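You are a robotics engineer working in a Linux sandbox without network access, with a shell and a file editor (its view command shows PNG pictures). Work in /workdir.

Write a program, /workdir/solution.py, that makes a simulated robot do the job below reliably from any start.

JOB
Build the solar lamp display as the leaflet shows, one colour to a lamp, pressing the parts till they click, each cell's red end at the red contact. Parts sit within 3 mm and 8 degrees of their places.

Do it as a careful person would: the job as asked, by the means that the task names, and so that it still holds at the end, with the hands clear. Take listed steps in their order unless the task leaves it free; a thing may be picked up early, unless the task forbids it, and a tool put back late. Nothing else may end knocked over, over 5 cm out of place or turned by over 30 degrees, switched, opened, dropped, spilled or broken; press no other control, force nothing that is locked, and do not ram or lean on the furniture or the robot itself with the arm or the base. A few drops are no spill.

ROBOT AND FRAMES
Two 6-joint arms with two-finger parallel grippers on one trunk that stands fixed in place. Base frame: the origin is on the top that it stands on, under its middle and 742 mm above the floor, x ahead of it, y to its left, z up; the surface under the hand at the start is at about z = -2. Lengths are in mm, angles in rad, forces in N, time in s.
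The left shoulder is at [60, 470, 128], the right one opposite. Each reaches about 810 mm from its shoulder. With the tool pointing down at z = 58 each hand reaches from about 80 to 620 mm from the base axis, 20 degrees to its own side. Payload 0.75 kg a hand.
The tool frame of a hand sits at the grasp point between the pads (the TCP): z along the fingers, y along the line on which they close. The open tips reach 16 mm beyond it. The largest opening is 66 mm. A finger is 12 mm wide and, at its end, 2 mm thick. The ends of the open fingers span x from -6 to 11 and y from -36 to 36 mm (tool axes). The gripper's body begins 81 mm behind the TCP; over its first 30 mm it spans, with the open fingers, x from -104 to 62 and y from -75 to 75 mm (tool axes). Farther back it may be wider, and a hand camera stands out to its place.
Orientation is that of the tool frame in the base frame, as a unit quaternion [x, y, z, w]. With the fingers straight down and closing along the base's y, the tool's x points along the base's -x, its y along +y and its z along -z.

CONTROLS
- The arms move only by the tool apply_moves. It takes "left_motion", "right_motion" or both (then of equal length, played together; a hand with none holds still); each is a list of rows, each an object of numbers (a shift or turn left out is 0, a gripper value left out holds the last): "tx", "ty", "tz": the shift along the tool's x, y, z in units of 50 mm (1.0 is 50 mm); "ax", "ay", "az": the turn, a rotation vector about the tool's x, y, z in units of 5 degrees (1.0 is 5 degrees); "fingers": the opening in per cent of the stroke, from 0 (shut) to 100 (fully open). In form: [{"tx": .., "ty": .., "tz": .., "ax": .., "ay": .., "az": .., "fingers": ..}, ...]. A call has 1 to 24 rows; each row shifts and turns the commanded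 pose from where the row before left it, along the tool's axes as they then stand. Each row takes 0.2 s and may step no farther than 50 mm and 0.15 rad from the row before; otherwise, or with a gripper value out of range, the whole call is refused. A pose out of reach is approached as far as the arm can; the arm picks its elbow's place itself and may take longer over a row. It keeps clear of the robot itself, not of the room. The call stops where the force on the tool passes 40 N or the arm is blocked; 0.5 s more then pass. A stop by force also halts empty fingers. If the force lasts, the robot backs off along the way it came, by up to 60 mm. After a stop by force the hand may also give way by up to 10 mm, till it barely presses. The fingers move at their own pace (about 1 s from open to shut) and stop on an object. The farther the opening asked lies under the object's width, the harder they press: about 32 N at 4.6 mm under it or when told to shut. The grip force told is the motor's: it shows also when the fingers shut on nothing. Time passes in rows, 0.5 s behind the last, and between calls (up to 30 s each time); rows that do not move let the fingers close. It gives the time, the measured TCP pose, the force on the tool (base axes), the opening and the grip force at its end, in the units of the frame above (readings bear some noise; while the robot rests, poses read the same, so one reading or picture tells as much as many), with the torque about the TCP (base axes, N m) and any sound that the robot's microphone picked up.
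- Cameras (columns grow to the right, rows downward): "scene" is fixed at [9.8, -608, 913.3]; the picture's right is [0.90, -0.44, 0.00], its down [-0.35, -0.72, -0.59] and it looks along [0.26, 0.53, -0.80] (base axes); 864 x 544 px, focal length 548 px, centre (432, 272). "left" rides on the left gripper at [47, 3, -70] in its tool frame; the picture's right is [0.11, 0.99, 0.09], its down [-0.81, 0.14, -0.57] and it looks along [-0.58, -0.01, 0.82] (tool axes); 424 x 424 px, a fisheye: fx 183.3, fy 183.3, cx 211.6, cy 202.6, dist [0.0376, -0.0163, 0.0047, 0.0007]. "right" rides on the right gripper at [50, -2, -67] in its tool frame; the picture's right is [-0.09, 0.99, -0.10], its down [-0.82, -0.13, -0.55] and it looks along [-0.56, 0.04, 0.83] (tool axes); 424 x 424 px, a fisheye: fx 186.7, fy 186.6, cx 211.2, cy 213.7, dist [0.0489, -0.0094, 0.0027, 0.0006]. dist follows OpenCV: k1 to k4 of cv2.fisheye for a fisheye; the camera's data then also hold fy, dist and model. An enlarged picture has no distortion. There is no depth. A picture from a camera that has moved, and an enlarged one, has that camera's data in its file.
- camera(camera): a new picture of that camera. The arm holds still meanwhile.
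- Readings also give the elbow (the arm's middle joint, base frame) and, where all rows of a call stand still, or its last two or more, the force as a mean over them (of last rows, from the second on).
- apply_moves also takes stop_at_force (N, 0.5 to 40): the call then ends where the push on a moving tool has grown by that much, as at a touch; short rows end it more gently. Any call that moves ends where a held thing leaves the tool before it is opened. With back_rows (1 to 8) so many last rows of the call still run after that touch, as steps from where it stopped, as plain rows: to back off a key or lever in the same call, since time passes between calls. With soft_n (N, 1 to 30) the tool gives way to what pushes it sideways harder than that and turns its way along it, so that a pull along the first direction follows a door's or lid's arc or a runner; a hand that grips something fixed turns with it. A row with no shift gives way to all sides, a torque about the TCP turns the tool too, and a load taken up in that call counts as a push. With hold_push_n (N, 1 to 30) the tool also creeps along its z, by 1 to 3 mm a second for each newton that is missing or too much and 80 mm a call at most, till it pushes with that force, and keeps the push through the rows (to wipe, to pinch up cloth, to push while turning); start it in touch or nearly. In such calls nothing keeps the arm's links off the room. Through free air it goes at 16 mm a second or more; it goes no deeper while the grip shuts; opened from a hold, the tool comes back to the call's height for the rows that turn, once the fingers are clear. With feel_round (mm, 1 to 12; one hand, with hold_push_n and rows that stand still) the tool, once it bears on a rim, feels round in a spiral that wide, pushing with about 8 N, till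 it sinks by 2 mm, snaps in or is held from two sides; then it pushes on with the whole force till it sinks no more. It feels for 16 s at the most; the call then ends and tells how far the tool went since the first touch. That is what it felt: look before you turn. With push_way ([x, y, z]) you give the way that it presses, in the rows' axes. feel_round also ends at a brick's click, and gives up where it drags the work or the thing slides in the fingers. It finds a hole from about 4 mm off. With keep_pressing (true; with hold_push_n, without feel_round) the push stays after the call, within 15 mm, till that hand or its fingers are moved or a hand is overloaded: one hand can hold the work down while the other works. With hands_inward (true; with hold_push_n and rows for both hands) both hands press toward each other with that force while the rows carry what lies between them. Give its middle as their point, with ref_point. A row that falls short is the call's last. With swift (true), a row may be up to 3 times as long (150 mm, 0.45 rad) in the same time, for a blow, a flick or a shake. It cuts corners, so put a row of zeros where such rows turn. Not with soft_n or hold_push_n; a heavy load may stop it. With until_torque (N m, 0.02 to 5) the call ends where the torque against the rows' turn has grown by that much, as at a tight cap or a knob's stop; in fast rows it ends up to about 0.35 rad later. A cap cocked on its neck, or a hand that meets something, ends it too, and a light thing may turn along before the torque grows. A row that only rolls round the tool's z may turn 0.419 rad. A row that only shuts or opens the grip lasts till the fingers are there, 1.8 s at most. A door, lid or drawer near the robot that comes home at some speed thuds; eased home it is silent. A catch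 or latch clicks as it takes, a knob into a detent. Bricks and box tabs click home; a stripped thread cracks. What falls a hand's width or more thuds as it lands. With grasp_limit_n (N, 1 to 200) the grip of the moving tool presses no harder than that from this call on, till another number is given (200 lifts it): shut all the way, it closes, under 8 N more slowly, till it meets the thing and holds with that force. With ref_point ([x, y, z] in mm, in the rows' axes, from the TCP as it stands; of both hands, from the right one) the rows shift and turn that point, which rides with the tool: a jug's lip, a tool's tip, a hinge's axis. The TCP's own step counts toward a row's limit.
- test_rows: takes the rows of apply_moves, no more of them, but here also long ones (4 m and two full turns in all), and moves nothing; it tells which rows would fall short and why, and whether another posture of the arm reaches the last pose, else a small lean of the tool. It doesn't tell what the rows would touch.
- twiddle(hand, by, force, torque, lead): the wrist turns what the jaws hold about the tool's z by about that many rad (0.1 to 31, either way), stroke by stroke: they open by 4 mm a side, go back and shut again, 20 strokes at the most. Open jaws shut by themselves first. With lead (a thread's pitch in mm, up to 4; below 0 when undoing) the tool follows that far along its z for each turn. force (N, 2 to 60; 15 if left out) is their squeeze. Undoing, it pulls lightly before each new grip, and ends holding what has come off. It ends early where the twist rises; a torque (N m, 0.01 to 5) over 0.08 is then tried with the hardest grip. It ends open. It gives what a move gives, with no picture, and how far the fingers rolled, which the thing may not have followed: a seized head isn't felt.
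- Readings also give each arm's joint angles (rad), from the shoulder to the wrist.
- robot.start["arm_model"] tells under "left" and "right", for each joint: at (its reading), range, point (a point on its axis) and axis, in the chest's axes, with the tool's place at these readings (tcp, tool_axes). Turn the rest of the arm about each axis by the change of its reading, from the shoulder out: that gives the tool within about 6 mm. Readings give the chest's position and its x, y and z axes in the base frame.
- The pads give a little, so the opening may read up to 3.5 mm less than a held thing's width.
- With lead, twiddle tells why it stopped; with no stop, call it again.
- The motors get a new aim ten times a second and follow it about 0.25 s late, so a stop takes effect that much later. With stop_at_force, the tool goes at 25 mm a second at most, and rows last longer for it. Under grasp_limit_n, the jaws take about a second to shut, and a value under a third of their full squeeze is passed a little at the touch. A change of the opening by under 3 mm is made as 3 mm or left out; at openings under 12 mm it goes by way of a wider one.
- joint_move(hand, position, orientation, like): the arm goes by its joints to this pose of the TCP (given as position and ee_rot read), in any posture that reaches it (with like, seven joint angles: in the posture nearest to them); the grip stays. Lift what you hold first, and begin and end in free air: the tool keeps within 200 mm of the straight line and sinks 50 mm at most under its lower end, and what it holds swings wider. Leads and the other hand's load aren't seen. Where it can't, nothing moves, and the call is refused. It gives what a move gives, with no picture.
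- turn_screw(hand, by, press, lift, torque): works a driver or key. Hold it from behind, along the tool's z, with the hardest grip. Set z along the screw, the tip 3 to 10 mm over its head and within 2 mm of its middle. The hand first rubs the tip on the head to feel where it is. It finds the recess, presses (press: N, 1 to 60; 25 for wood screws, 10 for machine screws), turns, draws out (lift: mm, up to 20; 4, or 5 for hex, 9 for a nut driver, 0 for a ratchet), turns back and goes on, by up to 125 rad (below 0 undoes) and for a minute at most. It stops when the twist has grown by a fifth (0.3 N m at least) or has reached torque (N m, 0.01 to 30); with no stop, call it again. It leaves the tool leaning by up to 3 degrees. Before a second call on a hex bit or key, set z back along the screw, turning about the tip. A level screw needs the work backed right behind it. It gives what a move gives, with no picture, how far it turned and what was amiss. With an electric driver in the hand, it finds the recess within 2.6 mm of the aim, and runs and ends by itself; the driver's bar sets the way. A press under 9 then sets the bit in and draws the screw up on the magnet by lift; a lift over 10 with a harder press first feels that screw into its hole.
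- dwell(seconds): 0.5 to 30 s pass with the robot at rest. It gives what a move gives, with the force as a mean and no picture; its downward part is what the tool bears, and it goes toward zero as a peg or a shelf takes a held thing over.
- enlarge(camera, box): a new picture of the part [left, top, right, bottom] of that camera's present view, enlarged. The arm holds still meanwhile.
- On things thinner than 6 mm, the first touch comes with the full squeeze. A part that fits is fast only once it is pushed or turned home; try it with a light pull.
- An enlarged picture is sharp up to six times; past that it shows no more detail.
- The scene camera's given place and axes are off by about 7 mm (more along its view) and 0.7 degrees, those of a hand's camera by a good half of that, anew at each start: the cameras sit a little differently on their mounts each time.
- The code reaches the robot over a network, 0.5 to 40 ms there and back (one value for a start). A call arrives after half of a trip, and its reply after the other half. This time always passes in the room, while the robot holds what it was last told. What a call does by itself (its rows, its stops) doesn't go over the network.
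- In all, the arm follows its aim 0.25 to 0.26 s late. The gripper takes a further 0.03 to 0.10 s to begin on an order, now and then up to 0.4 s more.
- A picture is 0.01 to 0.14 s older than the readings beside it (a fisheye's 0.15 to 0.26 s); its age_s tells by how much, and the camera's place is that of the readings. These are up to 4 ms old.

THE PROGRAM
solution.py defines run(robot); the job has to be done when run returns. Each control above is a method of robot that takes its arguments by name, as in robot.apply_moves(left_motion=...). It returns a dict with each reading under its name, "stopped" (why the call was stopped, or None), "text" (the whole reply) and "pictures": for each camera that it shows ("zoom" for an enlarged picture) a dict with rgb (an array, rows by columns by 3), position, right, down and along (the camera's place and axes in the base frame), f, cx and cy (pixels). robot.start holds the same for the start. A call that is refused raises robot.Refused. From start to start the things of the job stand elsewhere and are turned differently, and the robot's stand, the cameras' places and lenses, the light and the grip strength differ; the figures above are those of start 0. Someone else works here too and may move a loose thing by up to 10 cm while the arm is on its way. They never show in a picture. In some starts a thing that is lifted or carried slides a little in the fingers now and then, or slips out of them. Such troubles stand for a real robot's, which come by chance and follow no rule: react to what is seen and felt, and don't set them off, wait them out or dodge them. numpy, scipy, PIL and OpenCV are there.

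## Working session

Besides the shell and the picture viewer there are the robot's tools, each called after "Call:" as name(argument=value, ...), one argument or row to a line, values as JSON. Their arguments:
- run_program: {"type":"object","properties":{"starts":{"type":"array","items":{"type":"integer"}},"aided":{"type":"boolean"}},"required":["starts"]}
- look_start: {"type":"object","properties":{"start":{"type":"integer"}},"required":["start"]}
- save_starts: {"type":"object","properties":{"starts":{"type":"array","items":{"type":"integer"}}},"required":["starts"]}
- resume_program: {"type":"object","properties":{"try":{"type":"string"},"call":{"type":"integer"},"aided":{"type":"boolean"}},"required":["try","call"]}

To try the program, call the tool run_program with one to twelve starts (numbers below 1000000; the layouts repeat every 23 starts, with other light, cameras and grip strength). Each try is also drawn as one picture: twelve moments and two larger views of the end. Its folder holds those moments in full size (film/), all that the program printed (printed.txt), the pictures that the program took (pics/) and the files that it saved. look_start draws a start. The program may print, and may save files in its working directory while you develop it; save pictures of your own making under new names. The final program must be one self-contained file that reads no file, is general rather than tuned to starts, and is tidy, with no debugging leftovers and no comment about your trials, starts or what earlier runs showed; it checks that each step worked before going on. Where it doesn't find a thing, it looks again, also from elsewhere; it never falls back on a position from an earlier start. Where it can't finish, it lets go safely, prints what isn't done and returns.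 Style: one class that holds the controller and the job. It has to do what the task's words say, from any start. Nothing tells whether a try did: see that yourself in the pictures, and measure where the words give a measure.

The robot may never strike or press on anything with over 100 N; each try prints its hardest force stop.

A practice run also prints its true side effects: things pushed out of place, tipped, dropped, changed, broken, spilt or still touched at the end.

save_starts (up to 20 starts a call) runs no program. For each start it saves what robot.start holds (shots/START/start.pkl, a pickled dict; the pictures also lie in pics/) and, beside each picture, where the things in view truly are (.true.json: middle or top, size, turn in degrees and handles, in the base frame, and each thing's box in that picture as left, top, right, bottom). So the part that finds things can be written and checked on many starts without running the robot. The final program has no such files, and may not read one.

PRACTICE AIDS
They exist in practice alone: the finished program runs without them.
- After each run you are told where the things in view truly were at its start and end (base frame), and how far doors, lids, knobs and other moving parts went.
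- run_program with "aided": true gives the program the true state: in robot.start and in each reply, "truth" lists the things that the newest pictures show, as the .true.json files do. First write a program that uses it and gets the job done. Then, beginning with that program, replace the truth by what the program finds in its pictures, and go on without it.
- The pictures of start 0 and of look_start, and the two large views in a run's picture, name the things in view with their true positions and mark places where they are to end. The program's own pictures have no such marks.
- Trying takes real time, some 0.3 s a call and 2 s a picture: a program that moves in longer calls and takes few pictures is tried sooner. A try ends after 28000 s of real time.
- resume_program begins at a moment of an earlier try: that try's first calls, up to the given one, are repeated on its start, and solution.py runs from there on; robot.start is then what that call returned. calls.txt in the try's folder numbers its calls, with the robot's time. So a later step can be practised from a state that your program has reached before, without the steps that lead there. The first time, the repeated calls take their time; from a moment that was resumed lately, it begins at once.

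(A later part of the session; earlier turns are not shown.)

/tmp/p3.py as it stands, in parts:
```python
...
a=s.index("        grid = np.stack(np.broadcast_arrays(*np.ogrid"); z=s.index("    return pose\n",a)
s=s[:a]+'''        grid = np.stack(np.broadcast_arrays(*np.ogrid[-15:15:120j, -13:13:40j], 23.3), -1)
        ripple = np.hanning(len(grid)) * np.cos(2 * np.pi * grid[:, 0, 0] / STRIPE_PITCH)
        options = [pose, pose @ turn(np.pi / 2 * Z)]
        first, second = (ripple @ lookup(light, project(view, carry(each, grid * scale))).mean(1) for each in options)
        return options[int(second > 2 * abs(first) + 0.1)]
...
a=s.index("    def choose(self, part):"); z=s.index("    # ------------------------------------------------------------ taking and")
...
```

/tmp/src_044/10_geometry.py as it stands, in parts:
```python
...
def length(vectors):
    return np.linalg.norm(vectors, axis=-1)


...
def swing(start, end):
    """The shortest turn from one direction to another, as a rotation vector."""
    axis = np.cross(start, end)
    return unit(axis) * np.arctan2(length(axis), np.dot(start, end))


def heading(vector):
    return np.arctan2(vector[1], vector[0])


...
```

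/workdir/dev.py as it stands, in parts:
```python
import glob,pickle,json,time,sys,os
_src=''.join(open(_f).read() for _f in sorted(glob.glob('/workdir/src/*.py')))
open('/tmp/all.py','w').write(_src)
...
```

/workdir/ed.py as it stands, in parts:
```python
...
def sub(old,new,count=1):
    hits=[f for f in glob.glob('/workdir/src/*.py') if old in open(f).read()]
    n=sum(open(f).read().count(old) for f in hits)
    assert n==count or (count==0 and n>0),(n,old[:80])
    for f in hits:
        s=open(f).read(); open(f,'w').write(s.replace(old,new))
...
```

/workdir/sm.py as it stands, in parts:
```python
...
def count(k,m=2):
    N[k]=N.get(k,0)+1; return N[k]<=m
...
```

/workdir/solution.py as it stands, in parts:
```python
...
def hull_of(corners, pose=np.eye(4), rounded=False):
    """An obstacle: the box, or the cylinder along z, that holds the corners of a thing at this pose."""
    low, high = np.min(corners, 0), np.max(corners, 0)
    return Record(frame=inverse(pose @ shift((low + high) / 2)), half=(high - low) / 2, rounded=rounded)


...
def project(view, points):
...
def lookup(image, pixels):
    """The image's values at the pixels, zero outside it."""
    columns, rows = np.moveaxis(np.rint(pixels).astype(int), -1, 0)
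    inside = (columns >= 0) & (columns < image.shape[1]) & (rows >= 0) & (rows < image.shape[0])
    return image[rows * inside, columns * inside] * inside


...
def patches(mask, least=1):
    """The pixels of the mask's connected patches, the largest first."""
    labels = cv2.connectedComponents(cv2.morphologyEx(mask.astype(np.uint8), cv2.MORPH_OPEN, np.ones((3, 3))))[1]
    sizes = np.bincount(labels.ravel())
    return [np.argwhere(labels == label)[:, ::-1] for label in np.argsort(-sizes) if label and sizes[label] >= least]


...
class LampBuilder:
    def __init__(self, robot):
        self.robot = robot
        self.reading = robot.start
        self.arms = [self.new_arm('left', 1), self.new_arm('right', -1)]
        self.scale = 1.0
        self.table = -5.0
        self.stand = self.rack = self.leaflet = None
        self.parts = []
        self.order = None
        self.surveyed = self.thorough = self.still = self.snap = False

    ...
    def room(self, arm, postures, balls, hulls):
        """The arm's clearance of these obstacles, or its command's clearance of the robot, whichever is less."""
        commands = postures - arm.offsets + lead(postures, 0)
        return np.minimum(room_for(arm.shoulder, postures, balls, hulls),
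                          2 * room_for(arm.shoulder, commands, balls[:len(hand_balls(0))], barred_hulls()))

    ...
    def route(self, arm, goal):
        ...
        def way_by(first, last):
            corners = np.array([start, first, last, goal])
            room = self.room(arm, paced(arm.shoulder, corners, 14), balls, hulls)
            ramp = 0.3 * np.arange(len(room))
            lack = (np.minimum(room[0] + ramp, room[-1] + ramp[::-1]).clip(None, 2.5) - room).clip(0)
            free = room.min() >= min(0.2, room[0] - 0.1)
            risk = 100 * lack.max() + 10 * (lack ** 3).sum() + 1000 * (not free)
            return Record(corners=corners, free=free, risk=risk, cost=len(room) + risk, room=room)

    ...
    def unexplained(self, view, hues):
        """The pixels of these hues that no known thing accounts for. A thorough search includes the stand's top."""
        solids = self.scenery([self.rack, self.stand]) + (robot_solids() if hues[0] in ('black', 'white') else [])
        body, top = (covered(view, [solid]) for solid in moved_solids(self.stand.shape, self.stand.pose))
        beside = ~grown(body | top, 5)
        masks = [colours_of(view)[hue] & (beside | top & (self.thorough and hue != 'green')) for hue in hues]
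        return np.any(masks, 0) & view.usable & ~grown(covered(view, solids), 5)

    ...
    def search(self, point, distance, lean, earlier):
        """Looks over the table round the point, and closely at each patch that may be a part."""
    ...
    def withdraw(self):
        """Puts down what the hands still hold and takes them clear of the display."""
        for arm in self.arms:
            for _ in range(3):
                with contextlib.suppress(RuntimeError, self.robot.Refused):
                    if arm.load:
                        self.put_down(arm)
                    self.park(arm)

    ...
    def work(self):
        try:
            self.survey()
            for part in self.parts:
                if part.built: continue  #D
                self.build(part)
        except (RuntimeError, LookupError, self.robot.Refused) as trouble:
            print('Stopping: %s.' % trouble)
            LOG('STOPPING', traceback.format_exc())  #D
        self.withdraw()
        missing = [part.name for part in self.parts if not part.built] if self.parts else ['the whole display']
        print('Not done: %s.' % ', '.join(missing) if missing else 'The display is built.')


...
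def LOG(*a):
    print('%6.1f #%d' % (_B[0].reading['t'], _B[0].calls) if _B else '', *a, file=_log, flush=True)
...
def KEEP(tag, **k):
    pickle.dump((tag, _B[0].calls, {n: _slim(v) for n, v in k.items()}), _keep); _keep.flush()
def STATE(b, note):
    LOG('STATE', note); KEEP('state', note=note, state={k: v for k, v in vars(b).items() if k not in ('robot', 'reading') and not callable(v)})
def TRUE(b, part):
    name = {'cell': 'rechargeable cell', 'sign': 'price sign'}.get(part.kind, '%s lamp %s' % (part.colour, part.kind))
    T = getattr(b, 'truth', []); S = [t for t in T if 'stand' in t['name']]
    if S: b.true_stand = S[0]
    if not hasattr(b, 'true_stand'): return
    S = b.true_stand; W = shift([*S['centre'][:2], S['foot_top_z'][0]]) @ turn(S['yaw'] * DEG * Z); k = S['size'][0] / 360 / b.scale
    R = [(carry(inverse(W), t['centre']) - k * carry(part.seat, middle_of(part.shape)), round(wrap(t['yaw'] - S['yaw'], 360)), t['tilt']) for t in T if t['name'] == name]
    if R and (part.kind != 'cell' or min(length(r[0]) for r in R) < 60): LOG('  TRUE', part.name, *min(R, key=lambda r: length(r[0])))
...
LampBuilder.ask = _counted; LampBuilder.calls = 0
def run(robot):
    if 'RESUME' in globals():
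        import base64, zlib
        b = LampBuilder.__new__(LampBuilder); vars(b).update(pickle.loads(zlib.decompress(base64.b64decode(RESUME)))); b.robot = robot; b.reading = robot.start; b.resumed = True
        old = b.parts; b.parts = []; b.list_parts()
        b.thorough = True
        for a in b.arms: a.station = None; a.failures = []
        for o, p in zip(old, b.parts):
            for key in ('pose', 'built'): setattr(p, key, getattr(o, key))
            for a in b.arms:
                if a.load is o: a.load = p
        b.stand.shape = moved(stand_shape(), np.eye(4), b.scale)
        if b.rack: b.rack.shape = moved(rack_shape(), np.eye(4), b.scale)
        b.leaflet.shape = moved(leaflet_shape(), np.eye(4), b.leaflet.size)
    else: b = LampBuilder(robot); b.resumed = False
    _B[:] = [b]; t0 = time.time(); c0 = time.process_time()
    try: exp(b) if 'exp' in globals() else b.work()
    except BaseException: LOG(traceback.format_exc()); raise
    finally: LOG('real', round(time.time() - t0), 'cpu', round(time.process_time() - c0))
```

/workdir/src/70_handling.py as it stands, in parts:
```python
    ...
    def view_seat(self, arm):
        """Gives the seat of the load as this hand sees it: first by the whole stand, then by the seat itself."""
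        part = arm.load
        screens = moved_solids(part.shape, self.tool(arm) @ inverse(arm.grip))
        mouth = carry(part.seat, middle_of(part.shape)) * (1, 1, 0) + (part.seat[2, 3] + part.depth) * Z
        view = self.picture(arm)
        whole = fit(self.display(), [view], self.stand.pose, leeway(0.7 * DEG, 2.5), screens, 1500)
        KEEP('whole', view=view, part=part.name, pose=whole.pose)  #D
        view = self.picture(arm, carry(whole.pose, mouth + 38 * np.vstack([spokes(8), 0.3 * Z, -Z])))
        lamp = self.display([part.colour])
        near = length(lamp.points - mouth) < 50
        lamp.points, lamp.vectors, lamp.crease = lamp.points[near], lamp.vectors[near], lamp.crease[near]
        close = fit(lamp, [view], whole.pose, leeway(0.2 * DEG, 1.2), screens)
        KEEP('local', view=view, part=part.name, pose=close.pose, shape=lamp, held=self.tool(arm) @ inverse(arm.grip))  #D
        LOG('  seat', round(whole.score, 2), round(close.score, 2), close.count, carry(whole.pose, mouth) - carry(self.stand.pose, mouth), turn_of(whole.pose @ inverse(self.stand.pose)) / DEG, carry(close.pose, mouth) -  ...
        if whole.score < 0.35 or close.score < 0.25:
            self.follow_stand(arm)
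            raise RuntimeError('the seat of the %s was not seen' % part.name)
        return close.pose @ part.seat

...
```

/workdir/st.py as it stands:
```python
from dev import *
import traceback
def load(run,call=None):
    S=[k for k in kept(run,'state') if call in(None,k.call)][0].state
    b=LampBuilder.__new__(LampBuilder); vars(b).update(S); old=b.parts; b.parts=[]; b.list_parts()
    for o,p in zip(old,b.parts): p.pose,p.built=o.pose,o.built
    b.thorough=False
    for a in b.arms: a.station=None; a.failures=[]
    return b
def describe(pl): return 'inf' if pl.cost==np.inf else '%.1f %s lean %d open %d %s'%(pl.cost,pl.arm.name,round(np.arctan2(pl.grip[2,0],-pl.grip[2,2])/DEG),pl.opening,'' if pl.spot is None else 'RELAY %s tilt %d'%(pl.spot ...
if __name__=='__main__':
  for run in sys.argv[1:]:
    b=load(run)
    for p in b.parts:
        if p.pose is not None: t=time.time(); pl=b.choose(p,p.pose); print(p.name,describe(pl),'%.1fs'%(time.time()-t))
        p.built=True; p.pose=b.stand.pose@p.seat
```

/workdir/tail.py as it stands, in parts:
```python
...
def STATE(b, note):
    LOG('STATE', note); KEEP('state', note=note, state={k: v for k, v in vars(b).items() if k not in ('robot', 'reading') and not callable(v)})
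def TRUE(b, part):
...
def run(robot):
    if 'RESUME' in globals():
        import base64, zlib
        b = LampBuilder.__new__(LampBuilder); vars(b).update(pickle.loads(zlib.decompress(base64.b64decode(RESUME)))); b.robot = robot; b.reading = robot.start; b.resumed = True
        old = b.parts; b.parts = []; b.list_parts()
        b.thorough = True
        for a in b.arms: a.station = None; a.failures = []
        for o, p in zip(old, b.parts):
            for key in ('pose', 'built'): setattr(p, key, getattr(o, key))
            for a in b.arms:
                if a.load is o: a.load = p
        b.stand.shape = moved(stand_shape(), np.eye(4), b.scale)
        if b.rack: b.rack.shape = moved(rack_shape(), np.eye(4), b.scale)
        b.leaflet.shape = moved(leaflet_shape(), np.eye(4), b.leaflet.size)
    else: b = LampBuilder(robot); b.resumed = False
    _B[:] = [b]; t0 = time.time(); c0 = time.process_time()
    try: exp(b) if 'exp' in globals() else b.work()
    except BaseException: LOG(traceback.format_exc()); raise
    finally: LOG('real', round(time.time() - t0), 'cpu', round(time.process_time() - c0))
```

View /workdir/v/vw.png

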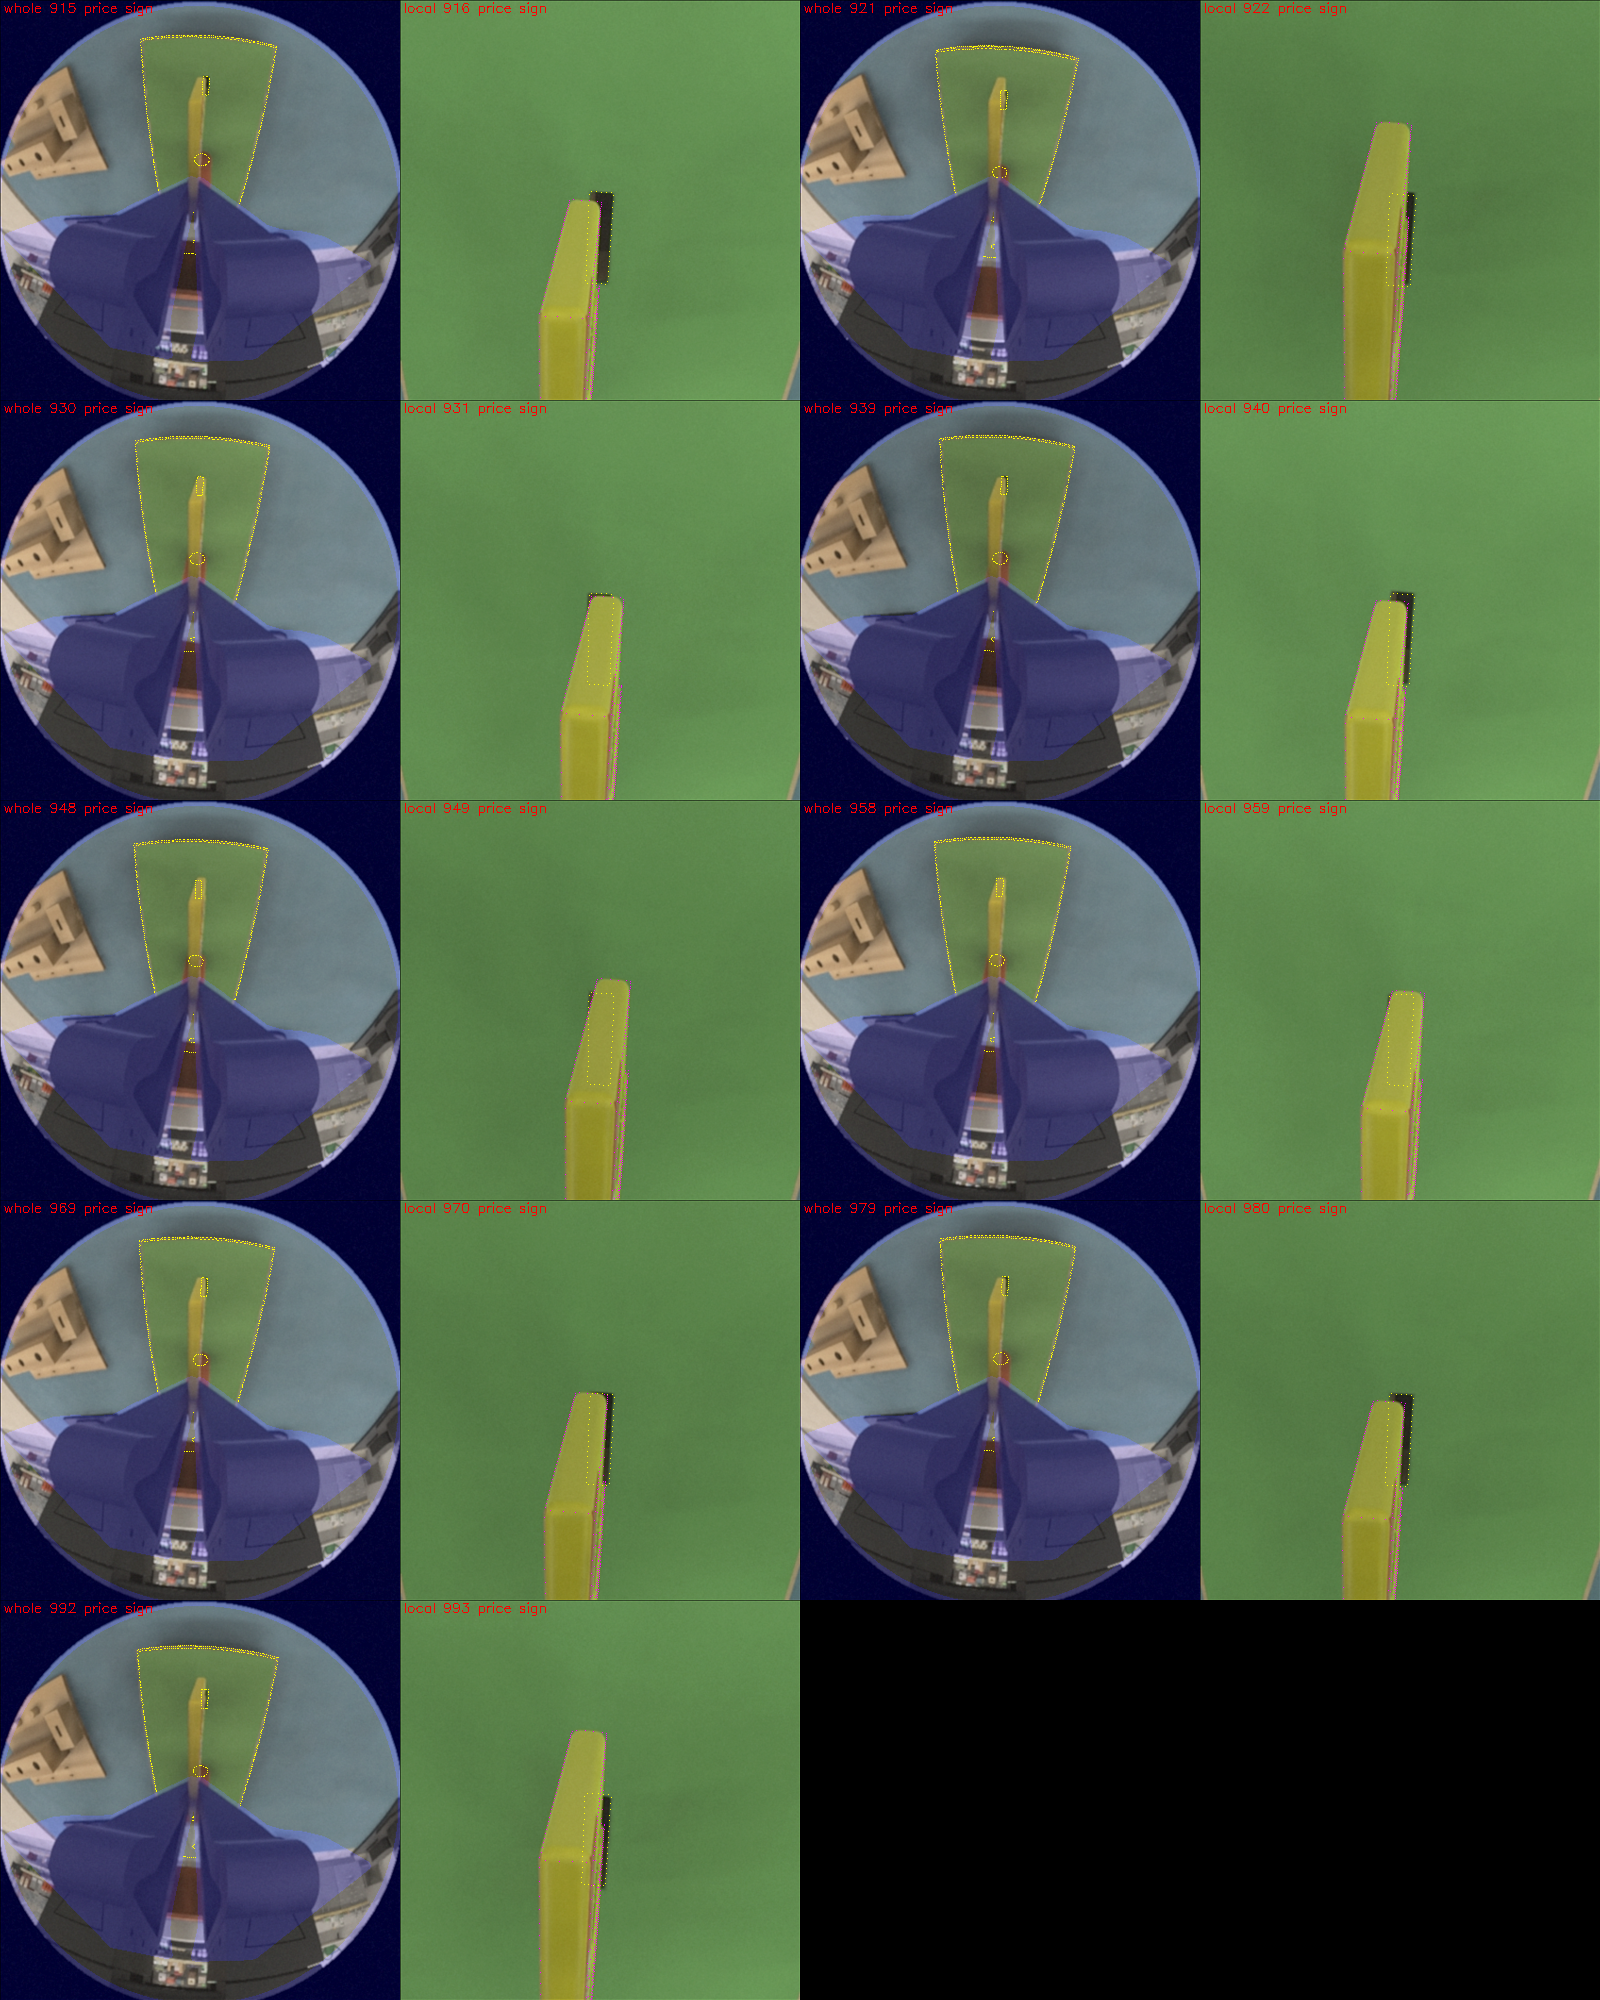

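```bash
cd /workdir && python - <<'EOF'
from ed import *
sub('''        if whole.score < 0.35 or close.score < 0.25:''','''        close = close if close.count > 12 else whole
        if whole.score < 0.35 or close.score < 0.25:''')
sub('''"""Gives the seat of the load as this hand sees it: first by the whole stand, then by the seat itself."""''','''"""Gives the load's seat as this hand sees it: by the whole stand, then by the seat itself unless hidden."""''')
EOF
cat src/64_survey.py src/66_search.py | grep -v '#D$'
```

```text
    # ------------------------------------------------------------ getting to know the table

    def spot_stand(self, arm):
        """Looks for the stand's green top; its dark holes tell which way round it is. Gives a view and the fit."""
        point, earlier = np.array([320.0, 0, STAND_TOP]), []
        shape = moved(stand_shape(), np.eye(4), self.scale)
        holes = self.scale * (np.outer(HOLES, X) + STAND_TOP * Z)
        for _ in range(5):
            self.face(point, 400, 10 * DEG, [arm], earlier)
            view = self.picture(arm)
            for pixels in patches(colours_of(view)['green'] & view.usable, 500)[:1]:
                point, angle, _ = lie_of(on_level(view, pixels, self.table + holes[0, 2]))
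                fits = [fit(shape, [view], level(shift(point), self.table) @ turn(way * Z),
                            leeway(2 * DEG, (12, 12, 25)), guesses=4000) for way in (angle, angle + np.pi)]
                light = [np.median(lookup(shades_of(view)[2], project(view, carry(f.pose, holes)))) for f in fits]
                found = fits[np.argmin(light)]
                if found.score > 0.5 and np.ptp(light) > 0.25:
                    return view, found
        raise RuntimeError('the stand was not found')

    def calibrate(self):
        """Each hand looks at the stand from many sides. That tells the arms' errors and the sizes."""
        sightings = []
        for arm in self.arms[::-1]:
            earlier = []
            while len(earlier) < 4:
                self.face(np.array([320.0, 0, STAND_TOP]), 400, 10 * DEG, [arm], earlier)
                if self.mount_camera(arm):
                    break
            view, found = self.spot_stand(arm)
            for along, distance, lean in ((0, 0, 0), (0, 280, 35), (-70, 200, 10), (60, 220, 40), (-40, 220, 40),
                                          (70, 200, 15), (0, 300, 25), (0, 200, 45)):
                if distance:
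                    self.face(carry(self.stand.pose, (along, 0, STAND_TOP)), distance, lean * DEG, [arm], earlier)
                    view = self.picture(arm)
                    found = fit(self.stand.shape, [view], self.stand.pose, leeway(1.5 * DEG, 8), guesses=3000)
                if found.score > 0.5:
                    sightings.append(Record(arm=arm, posture=self.read_posture(arm), camera=view.pose,
                                            found=found, scale=self.scale))
                    self.adjust(sightings)

    def adjust(self, sightings):
        """Finds the joint offsets, the scale and the stand's pose that explain the sightings best."""
        owners = [int(sighting.arm is self.arms[1]) for sighting in sightings]
        postures = np.array([sighting.posture for sighting in sightings])
        guess = level(sightings[-1].found.pose, self.table)
        weights = []
        for sighting, wrist in zip(sightings, link_frames(0 * Z, postures)[4][:, :3, 3]):
            shake = leeway(0.15 * DEG, 0.4)
            shake[3:, :3] = np.cross(shake[:3, :3], sighting.found.pivot - sighting.arm.shoulder - wrist).T
            doubt = np.linalg.inv(sighting.found.information) + shake @ shake.T
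            weights.append(np.linalg.inv(np.linalg.cholesky(doubt)))

        def decoded(values):
            stand = guess @ shift(values[12:15] * (50, 50, 10)) @ turn(0.1 * values[15] * Z)
            return values[:12].reshape(2, 6) * (1.5, 1.5, 1.5, 2, 2, 3) * DEG, stand, 1 + 0.06 * values[16]

        def misses(values):
            offsets, stand, scale = decoded(values)
            result = [values]
            for sighting, weight, tool in zip(sightings, weights, link_frames(0 * Z, postures + offsets[owners])[5]):
                expected = inverse(shift(sighting.arm.shoulder) @ tool @ sighting.arm.mount) @ stand
                expected[:3, 3] *= sighting.scale / scale
                error, pivot = sighting.camera @ expected @ inverse(sighting.found.pose), sighting.found.pivot
                result.append(weight @ np.r_[turn_of(error), carry(error, pivot) - pivot])
            return np.concatenate(result)

        result = least_squares(misses, np.zeros(17), method='lm')
        (self.arms[0].offsets, self.arms[1].offsets), pose, self.scale = decoded(result.x)
        self.stand = Record(shape=moved(stand_shape(), np.eye(4), self.scale), pose=pose)
        self.table = pose[2, 3]

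    def read_leaflet(self):
        """Finds the leaflet and reads from its plan which colour goes into which hole."""
        shape, pose, earlier = leaflet_shape(), shift([570, 0, self.table]), []
        spread = leeway(np.array([0.3, 1, 4]) * DEG, (45, 45, 10))
        for _ in range(5):
            arm = self.face(carry(pose @ SHEET, (0, 90, 0)), 470, 30 * DEG, self.arms, earlier, towards=X)
            view = self.picture(arm, carry(pose @ SHEET, 140 * Y + spokes(12) * (300, 220, 0)))
            found = fit(shape, [view], pose, spread, guesses=12000)
            found = fit(shape, [view], found.pose, leeway(1 * DEG, 12), guesses=6000)
            if found.score < 0.45:
                continue
            pose = found.pose
            eye = view.pose[:3, 3]
            size = (eye[2] - self.table) / (eye[2] - pose[2, 3])
            self.leaflet = Record(shape=moved(shape, np.eye(4), size),
                                  pose=shift((size - 1) * (pose[:3, 3] - eye)) @ pose, size=size)
            lids = carry(pose @ SHEET, PLAN_MIDDLE + PLAN_SCALE * (np.outer(HOLES, X)[:, None] + 22.5 * spokes(4)))
            view = self.picture(arm, carry(pose @ SHEET, PLAN_MIDDLE + 100 * spokes(8)))
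            red, green, blue = (np.median(lookup(channel, project(view, lids)), 1) + 1 for channel in cv2.split(view.rgb))
            order = np.where(red > 1.8 * blue, 'orange', np.where(green > 0.6 * green.max(), 'white', 'black'))
            if sorted(order) == sorted(COLOURS):
                self.order = list(order)
                return
        raise RuntimeError('the leaflet could not be read')

    def find_rack(self):
        """Finds the wooden rack that some of the parts lie on."""
        shape, earlier = moved(rack_shape(), np.eye(4), self.scale), []
        for y in (330, 330, 330, -330):
            arm = self.face(np.array([340.0, y, 0]), 440, 10 * DEG, self.arms, earlier)
            view = self.picture(arm)
            for pixels in patches(grown(self.unexplained(view, ('wood',)) & table_top(view), 2), 1000)[:1]:
                middle = np.percentile(on_level(view, pixels, self.table + 15), (3, 97), axis=0).mean(0)
                view = self.picture(arm, middle + 180 * spokes(12))
                fits = [fit(shape, [view], level(shift(middle), self.table) @ turn(angle * DEG * Z),
                            leeway(np.array([0.3, 0.3, 8]) * DEG, (14, 14, 1.5)), self.scenery(), 1500)
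                        for angle in range(0, 360, 30)]
                found = max(fits, key=lambda each: each.score)
                if found.score > 0.45:
                    self.rack = Record(shape=shape, pose=level(found.pose, self.table))
                    return


    # ------------------------------------------------------------ finding the parts

    def list_parts(self):
        """The parts in the leaflet's order, each with its seat on the stand."""
        for kind, colour in [*itertools.product(STEPS, COLOURS), ('sign', None)]:
            part = Record(kind=kind, colour=colour, name=('%s %s' % (colour, kind)) if colour else 'price sign',
                          shape=moved(part_shape(kind, colour), np.eye(4), self.scale),
                          pose=None, last=None, snapped=False, built=False, **fitting_of(kind, colour))
            along = HOLES[self.order.index(colour)] if colour else SLOT
            part.seat = shift(self.scale * (along * X + part.level * Z))
            if kind == 'cell':
                part.seat = part.seat @ turn(90 * DEG * Y) @ shift(-14 * self.scale * Z)
            part.depth *= self.scale
            self.parts.append(part)

    def support(self, point):
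        """The height of what a thing at this place lies on."""
        heights = [self.table]
        for thing in filter(None, (self.stand, self.rack)):
            corners = thing.shape.solids[thing is self.stand].corners
            if (np.abs(carry(inverse(thing.pose), point)) < corners.max(0))[:2].all():
                heights.append(self.table + corners[:, 2].max())
        return max(heights)

    def unexplained(self, view, hues):
        """The pixels of these hues that no known thing accounts for. A thorough search includes the stand's top."""
        solids = self.scenery([self.rack, self.stand]) + (robot_solids() if hues[0] in ('black', 'white') else [])
        body, top = (covered(view, [solid]) for solid in moved_solids(self.stand.shape, self.stand.pose))
        beside = ~grown(body | top, 5)
        masks = [colours_of(view)[hue] & (beside | top & (self.thorough and hue != 'green')) for hue in hues]
        return np.any(masks, 0) & view.usable & ~grown(covered(view, solids), 5)

    def match(self, part, views, pose, spread, guesses=600, ignored=()):
        """Fits the part near the pose. The fit's merit tells how well both edges and colours agree."""
        screens = self.scenery([part, *ignored])
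        found = fit(part.shape, views, pose, spread, screens, guesses)
        found.part, found.pose = part, right_way_round(part.kind, views[0], found.pose, self.scale)
        found.merit = found.score * likeness(views[0], part.shape, found.pose, screens) * min(found.count / 60, 1)
        return found

    def recognise(self, part, view, pixels, hues):
        """Tries the part, in each attitude that it may have, on a patch of these hues. Gives the best fit."""
        coloured = Record(solids=[solid for solid in part.shape.solids if solid.colour in hues])
        low, high, fits = corners_of(coloured).min(0), corners_of(coloured).max(0), []

        def attempt(pose, spread, odds, guesses):
            found = self.match(part, [view], pose, spread, guesses)
            outline = grown(covered(view, moved_solids(part.shape, found.pose)), 3)
            found.merit *= odds * np.sqrt(lookup(outline, pixels).mean())
            found.odds = odds
            fits.append(found)

        def attempt_headings(tilt, height):
            middle, angle, extent = lie_of(on_level(view, pixels, height))
            ways, turns, unseen = SPINS.get(part.kind, (0,)), (1, 1, 7), 4
            if tilt % 180:
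                ways = range(0, 360, 30 if self.thorough or part.kind == 'sign' else 180)
                turns, unseen = (1, 4, 8), max((high[2] - low[2] - extent) / 2, 4)
            for way in angle + np.array(ways) * DEG:
                pose = resting(part, tilt, way, 0 * Z)
                pose = shift(middle - carry(pose, (low + high) / 2)) @ pose
                if part.kind == 'sign':
                    drawn = np.vstack([pixels[:1], np.argwhere(covered(view, moved_solids(coloured, pose)))[:, ::-1]])
                    pose = shift(np.subtract(*on_level(view, [pixels.mean(0), drawn.mean(0)], height))) @ pose
                attempt(pose, leeway(np.array(turns) * DEG, (unseen, 4, 2.5), turn(way * Z)), part.tilts[tilt], 200)
                if fits[-1].score < 0.15 and not tilt % 180 and part.kind != 'sign':
                    break

        for tilt in part.tilts:
            rise = carry(resting(part, tilt, 0, 0 * Z), (low + high) / 2)[2]
            places = np.vstack([on_level(view, pixels[::len(pixels) // 7], self.table + above + rise)
                                for above in (RACK_TOP, STAND_TOP * self.thorough)])
            for floor in {self.support(place) for place in places}:
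                attempt_headings(tilt, floor + rise)
        best = max(fits, key=lambda each: each.merit)
        attempt(best.pose, leeway(np.array([1, 1, 5]) * DEG, (9, 9, 1.5)), best.odds, 1500)
        return max(best, fits[-1], key=lambda each: each.merit)

    def decide(self, rivals):
        """Takes note of the best of the rival fits. While in doubt, it looks again from other sides."""
        earlier = []
        for looks in (1, 2, 3):
            rivals = sorted(rivals, key=lambda each: -each.merit)[:4]
            best, second = rivals[0], sum(each.merit for each in rivals[1:2])
            if best.merit < (0.21 if self.thorough and best.part.pose is None else 0.25) * looks:
                return
            strong = best.merit > 0.3 * looks + 0.15
            if strong and best.merit > second + 0.2 or looks == 3 and (strong or best.part.pose is None):
                best.part.pose = best.pose
                return
            if looks < 3:
                arm = self.face(best.pivot, 270, 50 * DEG, self.arms, earlier)
                view = self.picture(arm, best.pivot + 70 * spokes(8))
                for each in rivals:
                    again = self.match(each.part, [view], each.pose, leeway(2 * DEG, 3.5))
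                    each.merit += again.merit
                    each.pose = again.pose if again.merit > 0.4 else each.pose

    def search(self, point, distance, lean, earlier):
        """Looks over the table round the point, and closely at each patch that may be a part."""
        arm = self.face(point, distance, lean, self.arms, earlier)
        wide, leads = self.picture(arm, point + 0.5 * distance * spokes(12)), []
        for hues in HUES:
            for pixels in patches(self.unexplained(wide, hues) & table_top(wide), 70)[:6]:
                place = on_level(wide, pixels.mean(0), self.table + 18)
                if length(place - point) < 280:
                    leads.append((len(pixels), hues, place, self.picture(arm, place + 75 * spokes(8))))
        for _, hues, place, view in sorted(leads, key=lambda each: -each[0]):
            centre, loose = project(view, place), [part for part in self.parts if not part.built]
            near = [pixels for pixels in patches(self.unexplained(view, hues), 300) if length(pixels - centre).min() < 50]
            cells = [part for part in loose if part.kind == 'cell' and part.pose is None]
            rivals = [part for part in [part for part in loose if part.kind != 'cell'] + cells[:1]
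                      if any(solid.colour in hues and solid.colour != 'red' for solid in part.shape.solids)]
            if near and any(part.pose is None for part in rivals):
                pixels = min(near, key=lambda each: length(each.mean(0) - centre))
                self.decide([self.recognise(part, view, pixels, hues) for part in rivals])

    def find(self, parts, near=None):
        """Searches for the parts whose place isn't known, first near the given point, then all over."""
        tiles = [np.array([x, y, 0.0]) for row, y in enumerate(range(520, -521, -260))
                 for x in (190, 500)[::(-1) ** row]]
        looks = [(tile, *how) for way, *how in ((1, 450, 10), (-1, 400, 35), (1, 350, 25)) for tile in tiles[::way]]
        if near is not None:
            looks = [(near * (1, 1, 0), 340, lean) for lean in (10, 35)] + looks
        earlier = []
        for point, distance, lean in looks:
            if all(part.pose is not None for part in parts):
                break
            self.thorough = self.surveyed or len(earlier) >= len(tiles)
            try:
                self.search(point, distance, lean * DEG, earlier)
            except RuntimeError as trouble:
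                self.note(trouble)
```

```bash
cd /workdir && cat > final.py <<'EOF'
# final.py -> the tidy solution.py
import glob, re, ast
text = ''
for f in sorted(glob.glob('/workdir/src/*.py')):
    s = '\n'.join(l for l in open(f).read().split('\n') if not l.rstrip().endswith('#D')).strip('\n')
    text += ('' if not text else '\n\n' if s.startswith(' ') else '\n\n\n') + s
text = text.replace(', room=room)', ')')
text = re.sub(r'\n{4,}', '\n\n\n', text)
text = re.sub(r'\n{3,}(?= )', '\n\n', text)
text += '\n\n\ndef run(robot):\n    LampBuilder(robot).work()\n'
open('/workdir/solution.py', 'w').write(text)
tree = ast.parse(text)
for i, l in enumerate(text.split('\n')):
    if len(l) > 120 or l != l.rstrip() or re.search(r'\b(LOG|KEEP|STATE|TRUE|traceback)\b', l): print(i + 1, len(l), l)
names = [n.name for n in ast.walk(tree) if isinstance(n, ast.FunctionDef)]
names += [t.id for n in tree.body if isinstance(n, ast.Assign) for t in ast.walk(n.targets[0]) if isinstance(t, ast.Name)]
print('unused:', [n for n in set(names) if len(re.findall(r'\b%s\b' % n, text)) <= names.count(n)], 'twice:', {n for n in names if names.count(n) > 1})
for fn in ast.walk(tree):
    if isinstance(fn, ast.FunctionDef):
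        st = {n.id for n in ast.walk(fn) if isinstance(n, ast.Name) and isinstance(n.ctx, ast.Store)} | {a.arg for a in fn.args.args}
        ld = {n.id for n in ast.walk(fn) if isinstance(n, ast.Name) and isinstance(n.ctx, ast.Load)}
        if st - ld - {'_'}: print('unused local', fn.name, st - ld - {'_'})
print(len(text.split('\n')), 'lines')
EOF
python final.py; grep -n "swing(" solution.py; python -m pyflakes solution.py 2>&1 | head; python -m pycodestyle --max-line-length=120 solution.py 2>&1 | head
```

```text
502 121     return [hull_of([(-radius, -radius, -50), (radius, radius, height)], pose, True) for radius, height, pose in pillars]
1279 122             red, green, blue = (np.median(lookup(channel, project(view, lids)), 1) + 1 for channel in cv2.split(view.rgb))
1412 122             near = [pixels for pixels in patches(self.unexplained(view, hues), 300) if length(pixels - centre).min() < 50]
1495 122         worth = np.where(room >= min(15, room.max()), np.minimum(room, 70) - 0.15 * length(places - (250, 0, 0)), -np.inf)
unused: ['__init__'] twice: {'swing'}
unused local room {'self'}
unused local lose {'self'}
1943 lines
62:def swing(start, end):
1101:    def swing(self, arm, goal):
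1110:        if not self.swing(arm, goal):
1116:            arm.parked = self.swing(arm, np.array([arm.side * 0.75, -0.3, 1.65, 0, 1.75, 0]))
python3.13: No module named pyflakes
python3.13: No module named pycodestyle
```

```bash
cd /workdir && python - <<'EOF'
from ed import *
s=open('src/10_geometry.py').read(); a=s.index('def swing('); b=s.index('def heading('); open('src/10_geometry.py','w').write(s[:a]+s[b:])
sub('''    return [hull_of([(-radius, -radius, -50), (radius, radius, height)], pose, True) for radius, height, pose in pillars]''',
'''    return [hull_of([(-radius, -radius, -50), (radius, radius, height)], pose, True)
            for radius, height, pose in pillars]''')
sub('''red, green, blue = (np.median(lookup(channel, project(view, lids)), 1) + 1 for channel in cv2.split(view.rgb))''',
'''red, green, blue = (np.median(lookup(plane, project(view, lids)), 1) + 1 for plane in cv2.split(view.rgb))''')
sub('''patches(self.unexplained(view, hues), 300) if length(pixels - centre).min() < 50]''','''patches(self.unexplained(view, hues), 300)
                    if length(pixels - centre).min() < 50]''')
sub('''        worth = np.where(room >= min(15, room.max()), np.minimum(room, 70) - 0.15 * length(places - (250, 0, 0)), -np.inf)
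''','''        worth = np.minimum(room, 70) - 0.15 * length(places - (250, 0, 0))
        worth[room < min(15, room.max())] = -np.inf
''')
sub('''        self.robot = robot
''','''        self.robot = robot
        self.troubles = (RuntimeError, ValueError, cv2.error, robot.Refused)
''')
sub("except RuntimeError as trouble:","except self.troubles as trouble:",3)
sub("contextlib.suppress(RuntimeError, self.robot.Refused)","contextlib.suppress(LookupError, *self.troubles)")
sub("except (RuntimeError, LookupError, self.robot.Refused) as trouble:","except (LookupError, *self.troubles) as trouble:")
t=open('tail.py').read()
t=t.replace("if k not in ('robot', 'reading')","if k not in ('robot', 'reading', 'troubles')").replace("b.thorough = True\n","b.thorough = True; b.troubles = (RuntimeError, ValueError, cv2.error, robot.Refused)\n")
open('tail.py','w').write(t)
EOF
grep -n "thorough" st.py; python final.py; cp solution.py /tmp/final_045.py; cp -r src /tmp/src_045; grep -n "#" solution.py | grep -v "# ---" | head -20; sed -n 1,22p solution.py; tail -48 solution.py
```

```text
7:    b.thorough=False
unused: ['__init__'] twice: set()
unused local room {'self'}
unused local lose {'self'}
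1941 lines
80:# A shape is a list of convex solids and a list of edge samples. Each sample has a point, a
81:# tangent, the normals of the two faces that meet there, and a weight for the case that both
82:# faces are seen.
226:# Sizes are nominal; their common scale is measured on the stand. A part's z axis points up in
227:# the built lamp, but a cell's points to its red end.
284:# Holds that leave the middle of the sign's board to the other hand.
384:# Cross sections of a finger: height along the tool, span in x, span in y beyond half the gap.
"""Builds the solar lamp display with two arms.

Every thing on the table has a small solid model. Its pose is found by laying the model's
edges on the edges of a picture. Lengths are in mm, angles in rad, poses are 4 x 4 matrices.
"""
import contextlib
import itertools
from types import SimpleNamespace as Record

import cv2
import numpy as np
from scipy import ndimage
from scipy.optimize import least_squares
from scipy.spatial import ConvexHull
from scipy.spatial.transform import Rotation

DEG = np.pi / 180
X, Y, Z = np.eye(3)


# ---------------------------------------------------------------- poses

                    mishaps = 0
                    self.fetch(part)
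            except self.troubles as trouble:
                self.note(trouble)
                mishaps += 1
            if part.built:
                return
        raise LookupError('the %s could not be seated' % part.name)

    def withdraw(self):
        """Puts down what the hands still hold and takes them clear of the display."""
        for arm in self.arms:
            for _ in range(3):
                with contextlib.suppress(LookupError, *self.troubles):
                    if arm.load:
                        self.put_down(arm)
                    self.park(arm)

    def persist(self, step):
        """Gives a step three tries."""
        for _ in range(2):
            try:
                return step()
            except self.troubles as trouble:
                self.note(trouble)
        return step()

    def survey(self):
        for step in (self.calibrate, self.read_leaflet, self.find_rack):
            self.persist(step)
        self.list_parts()
        self.find(self.parts)
        self.surveyed = True

    def work(self):
        try:
            self.survey()
            for part in self.parts:
                self.build(part)
        except (LookupError, *self.troubles) as trouble:
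            print('Stopping: %s.' % trouble)
        self.withdraw()
        missing = [part.name for part in self.parts if not part.built] if self.parts else ['the whole display']
        print('Not done: %s.' % ', '.join(missing) if missing else 'The display is built.')


def run(robot):
    LampBuilder(robot).work()
```

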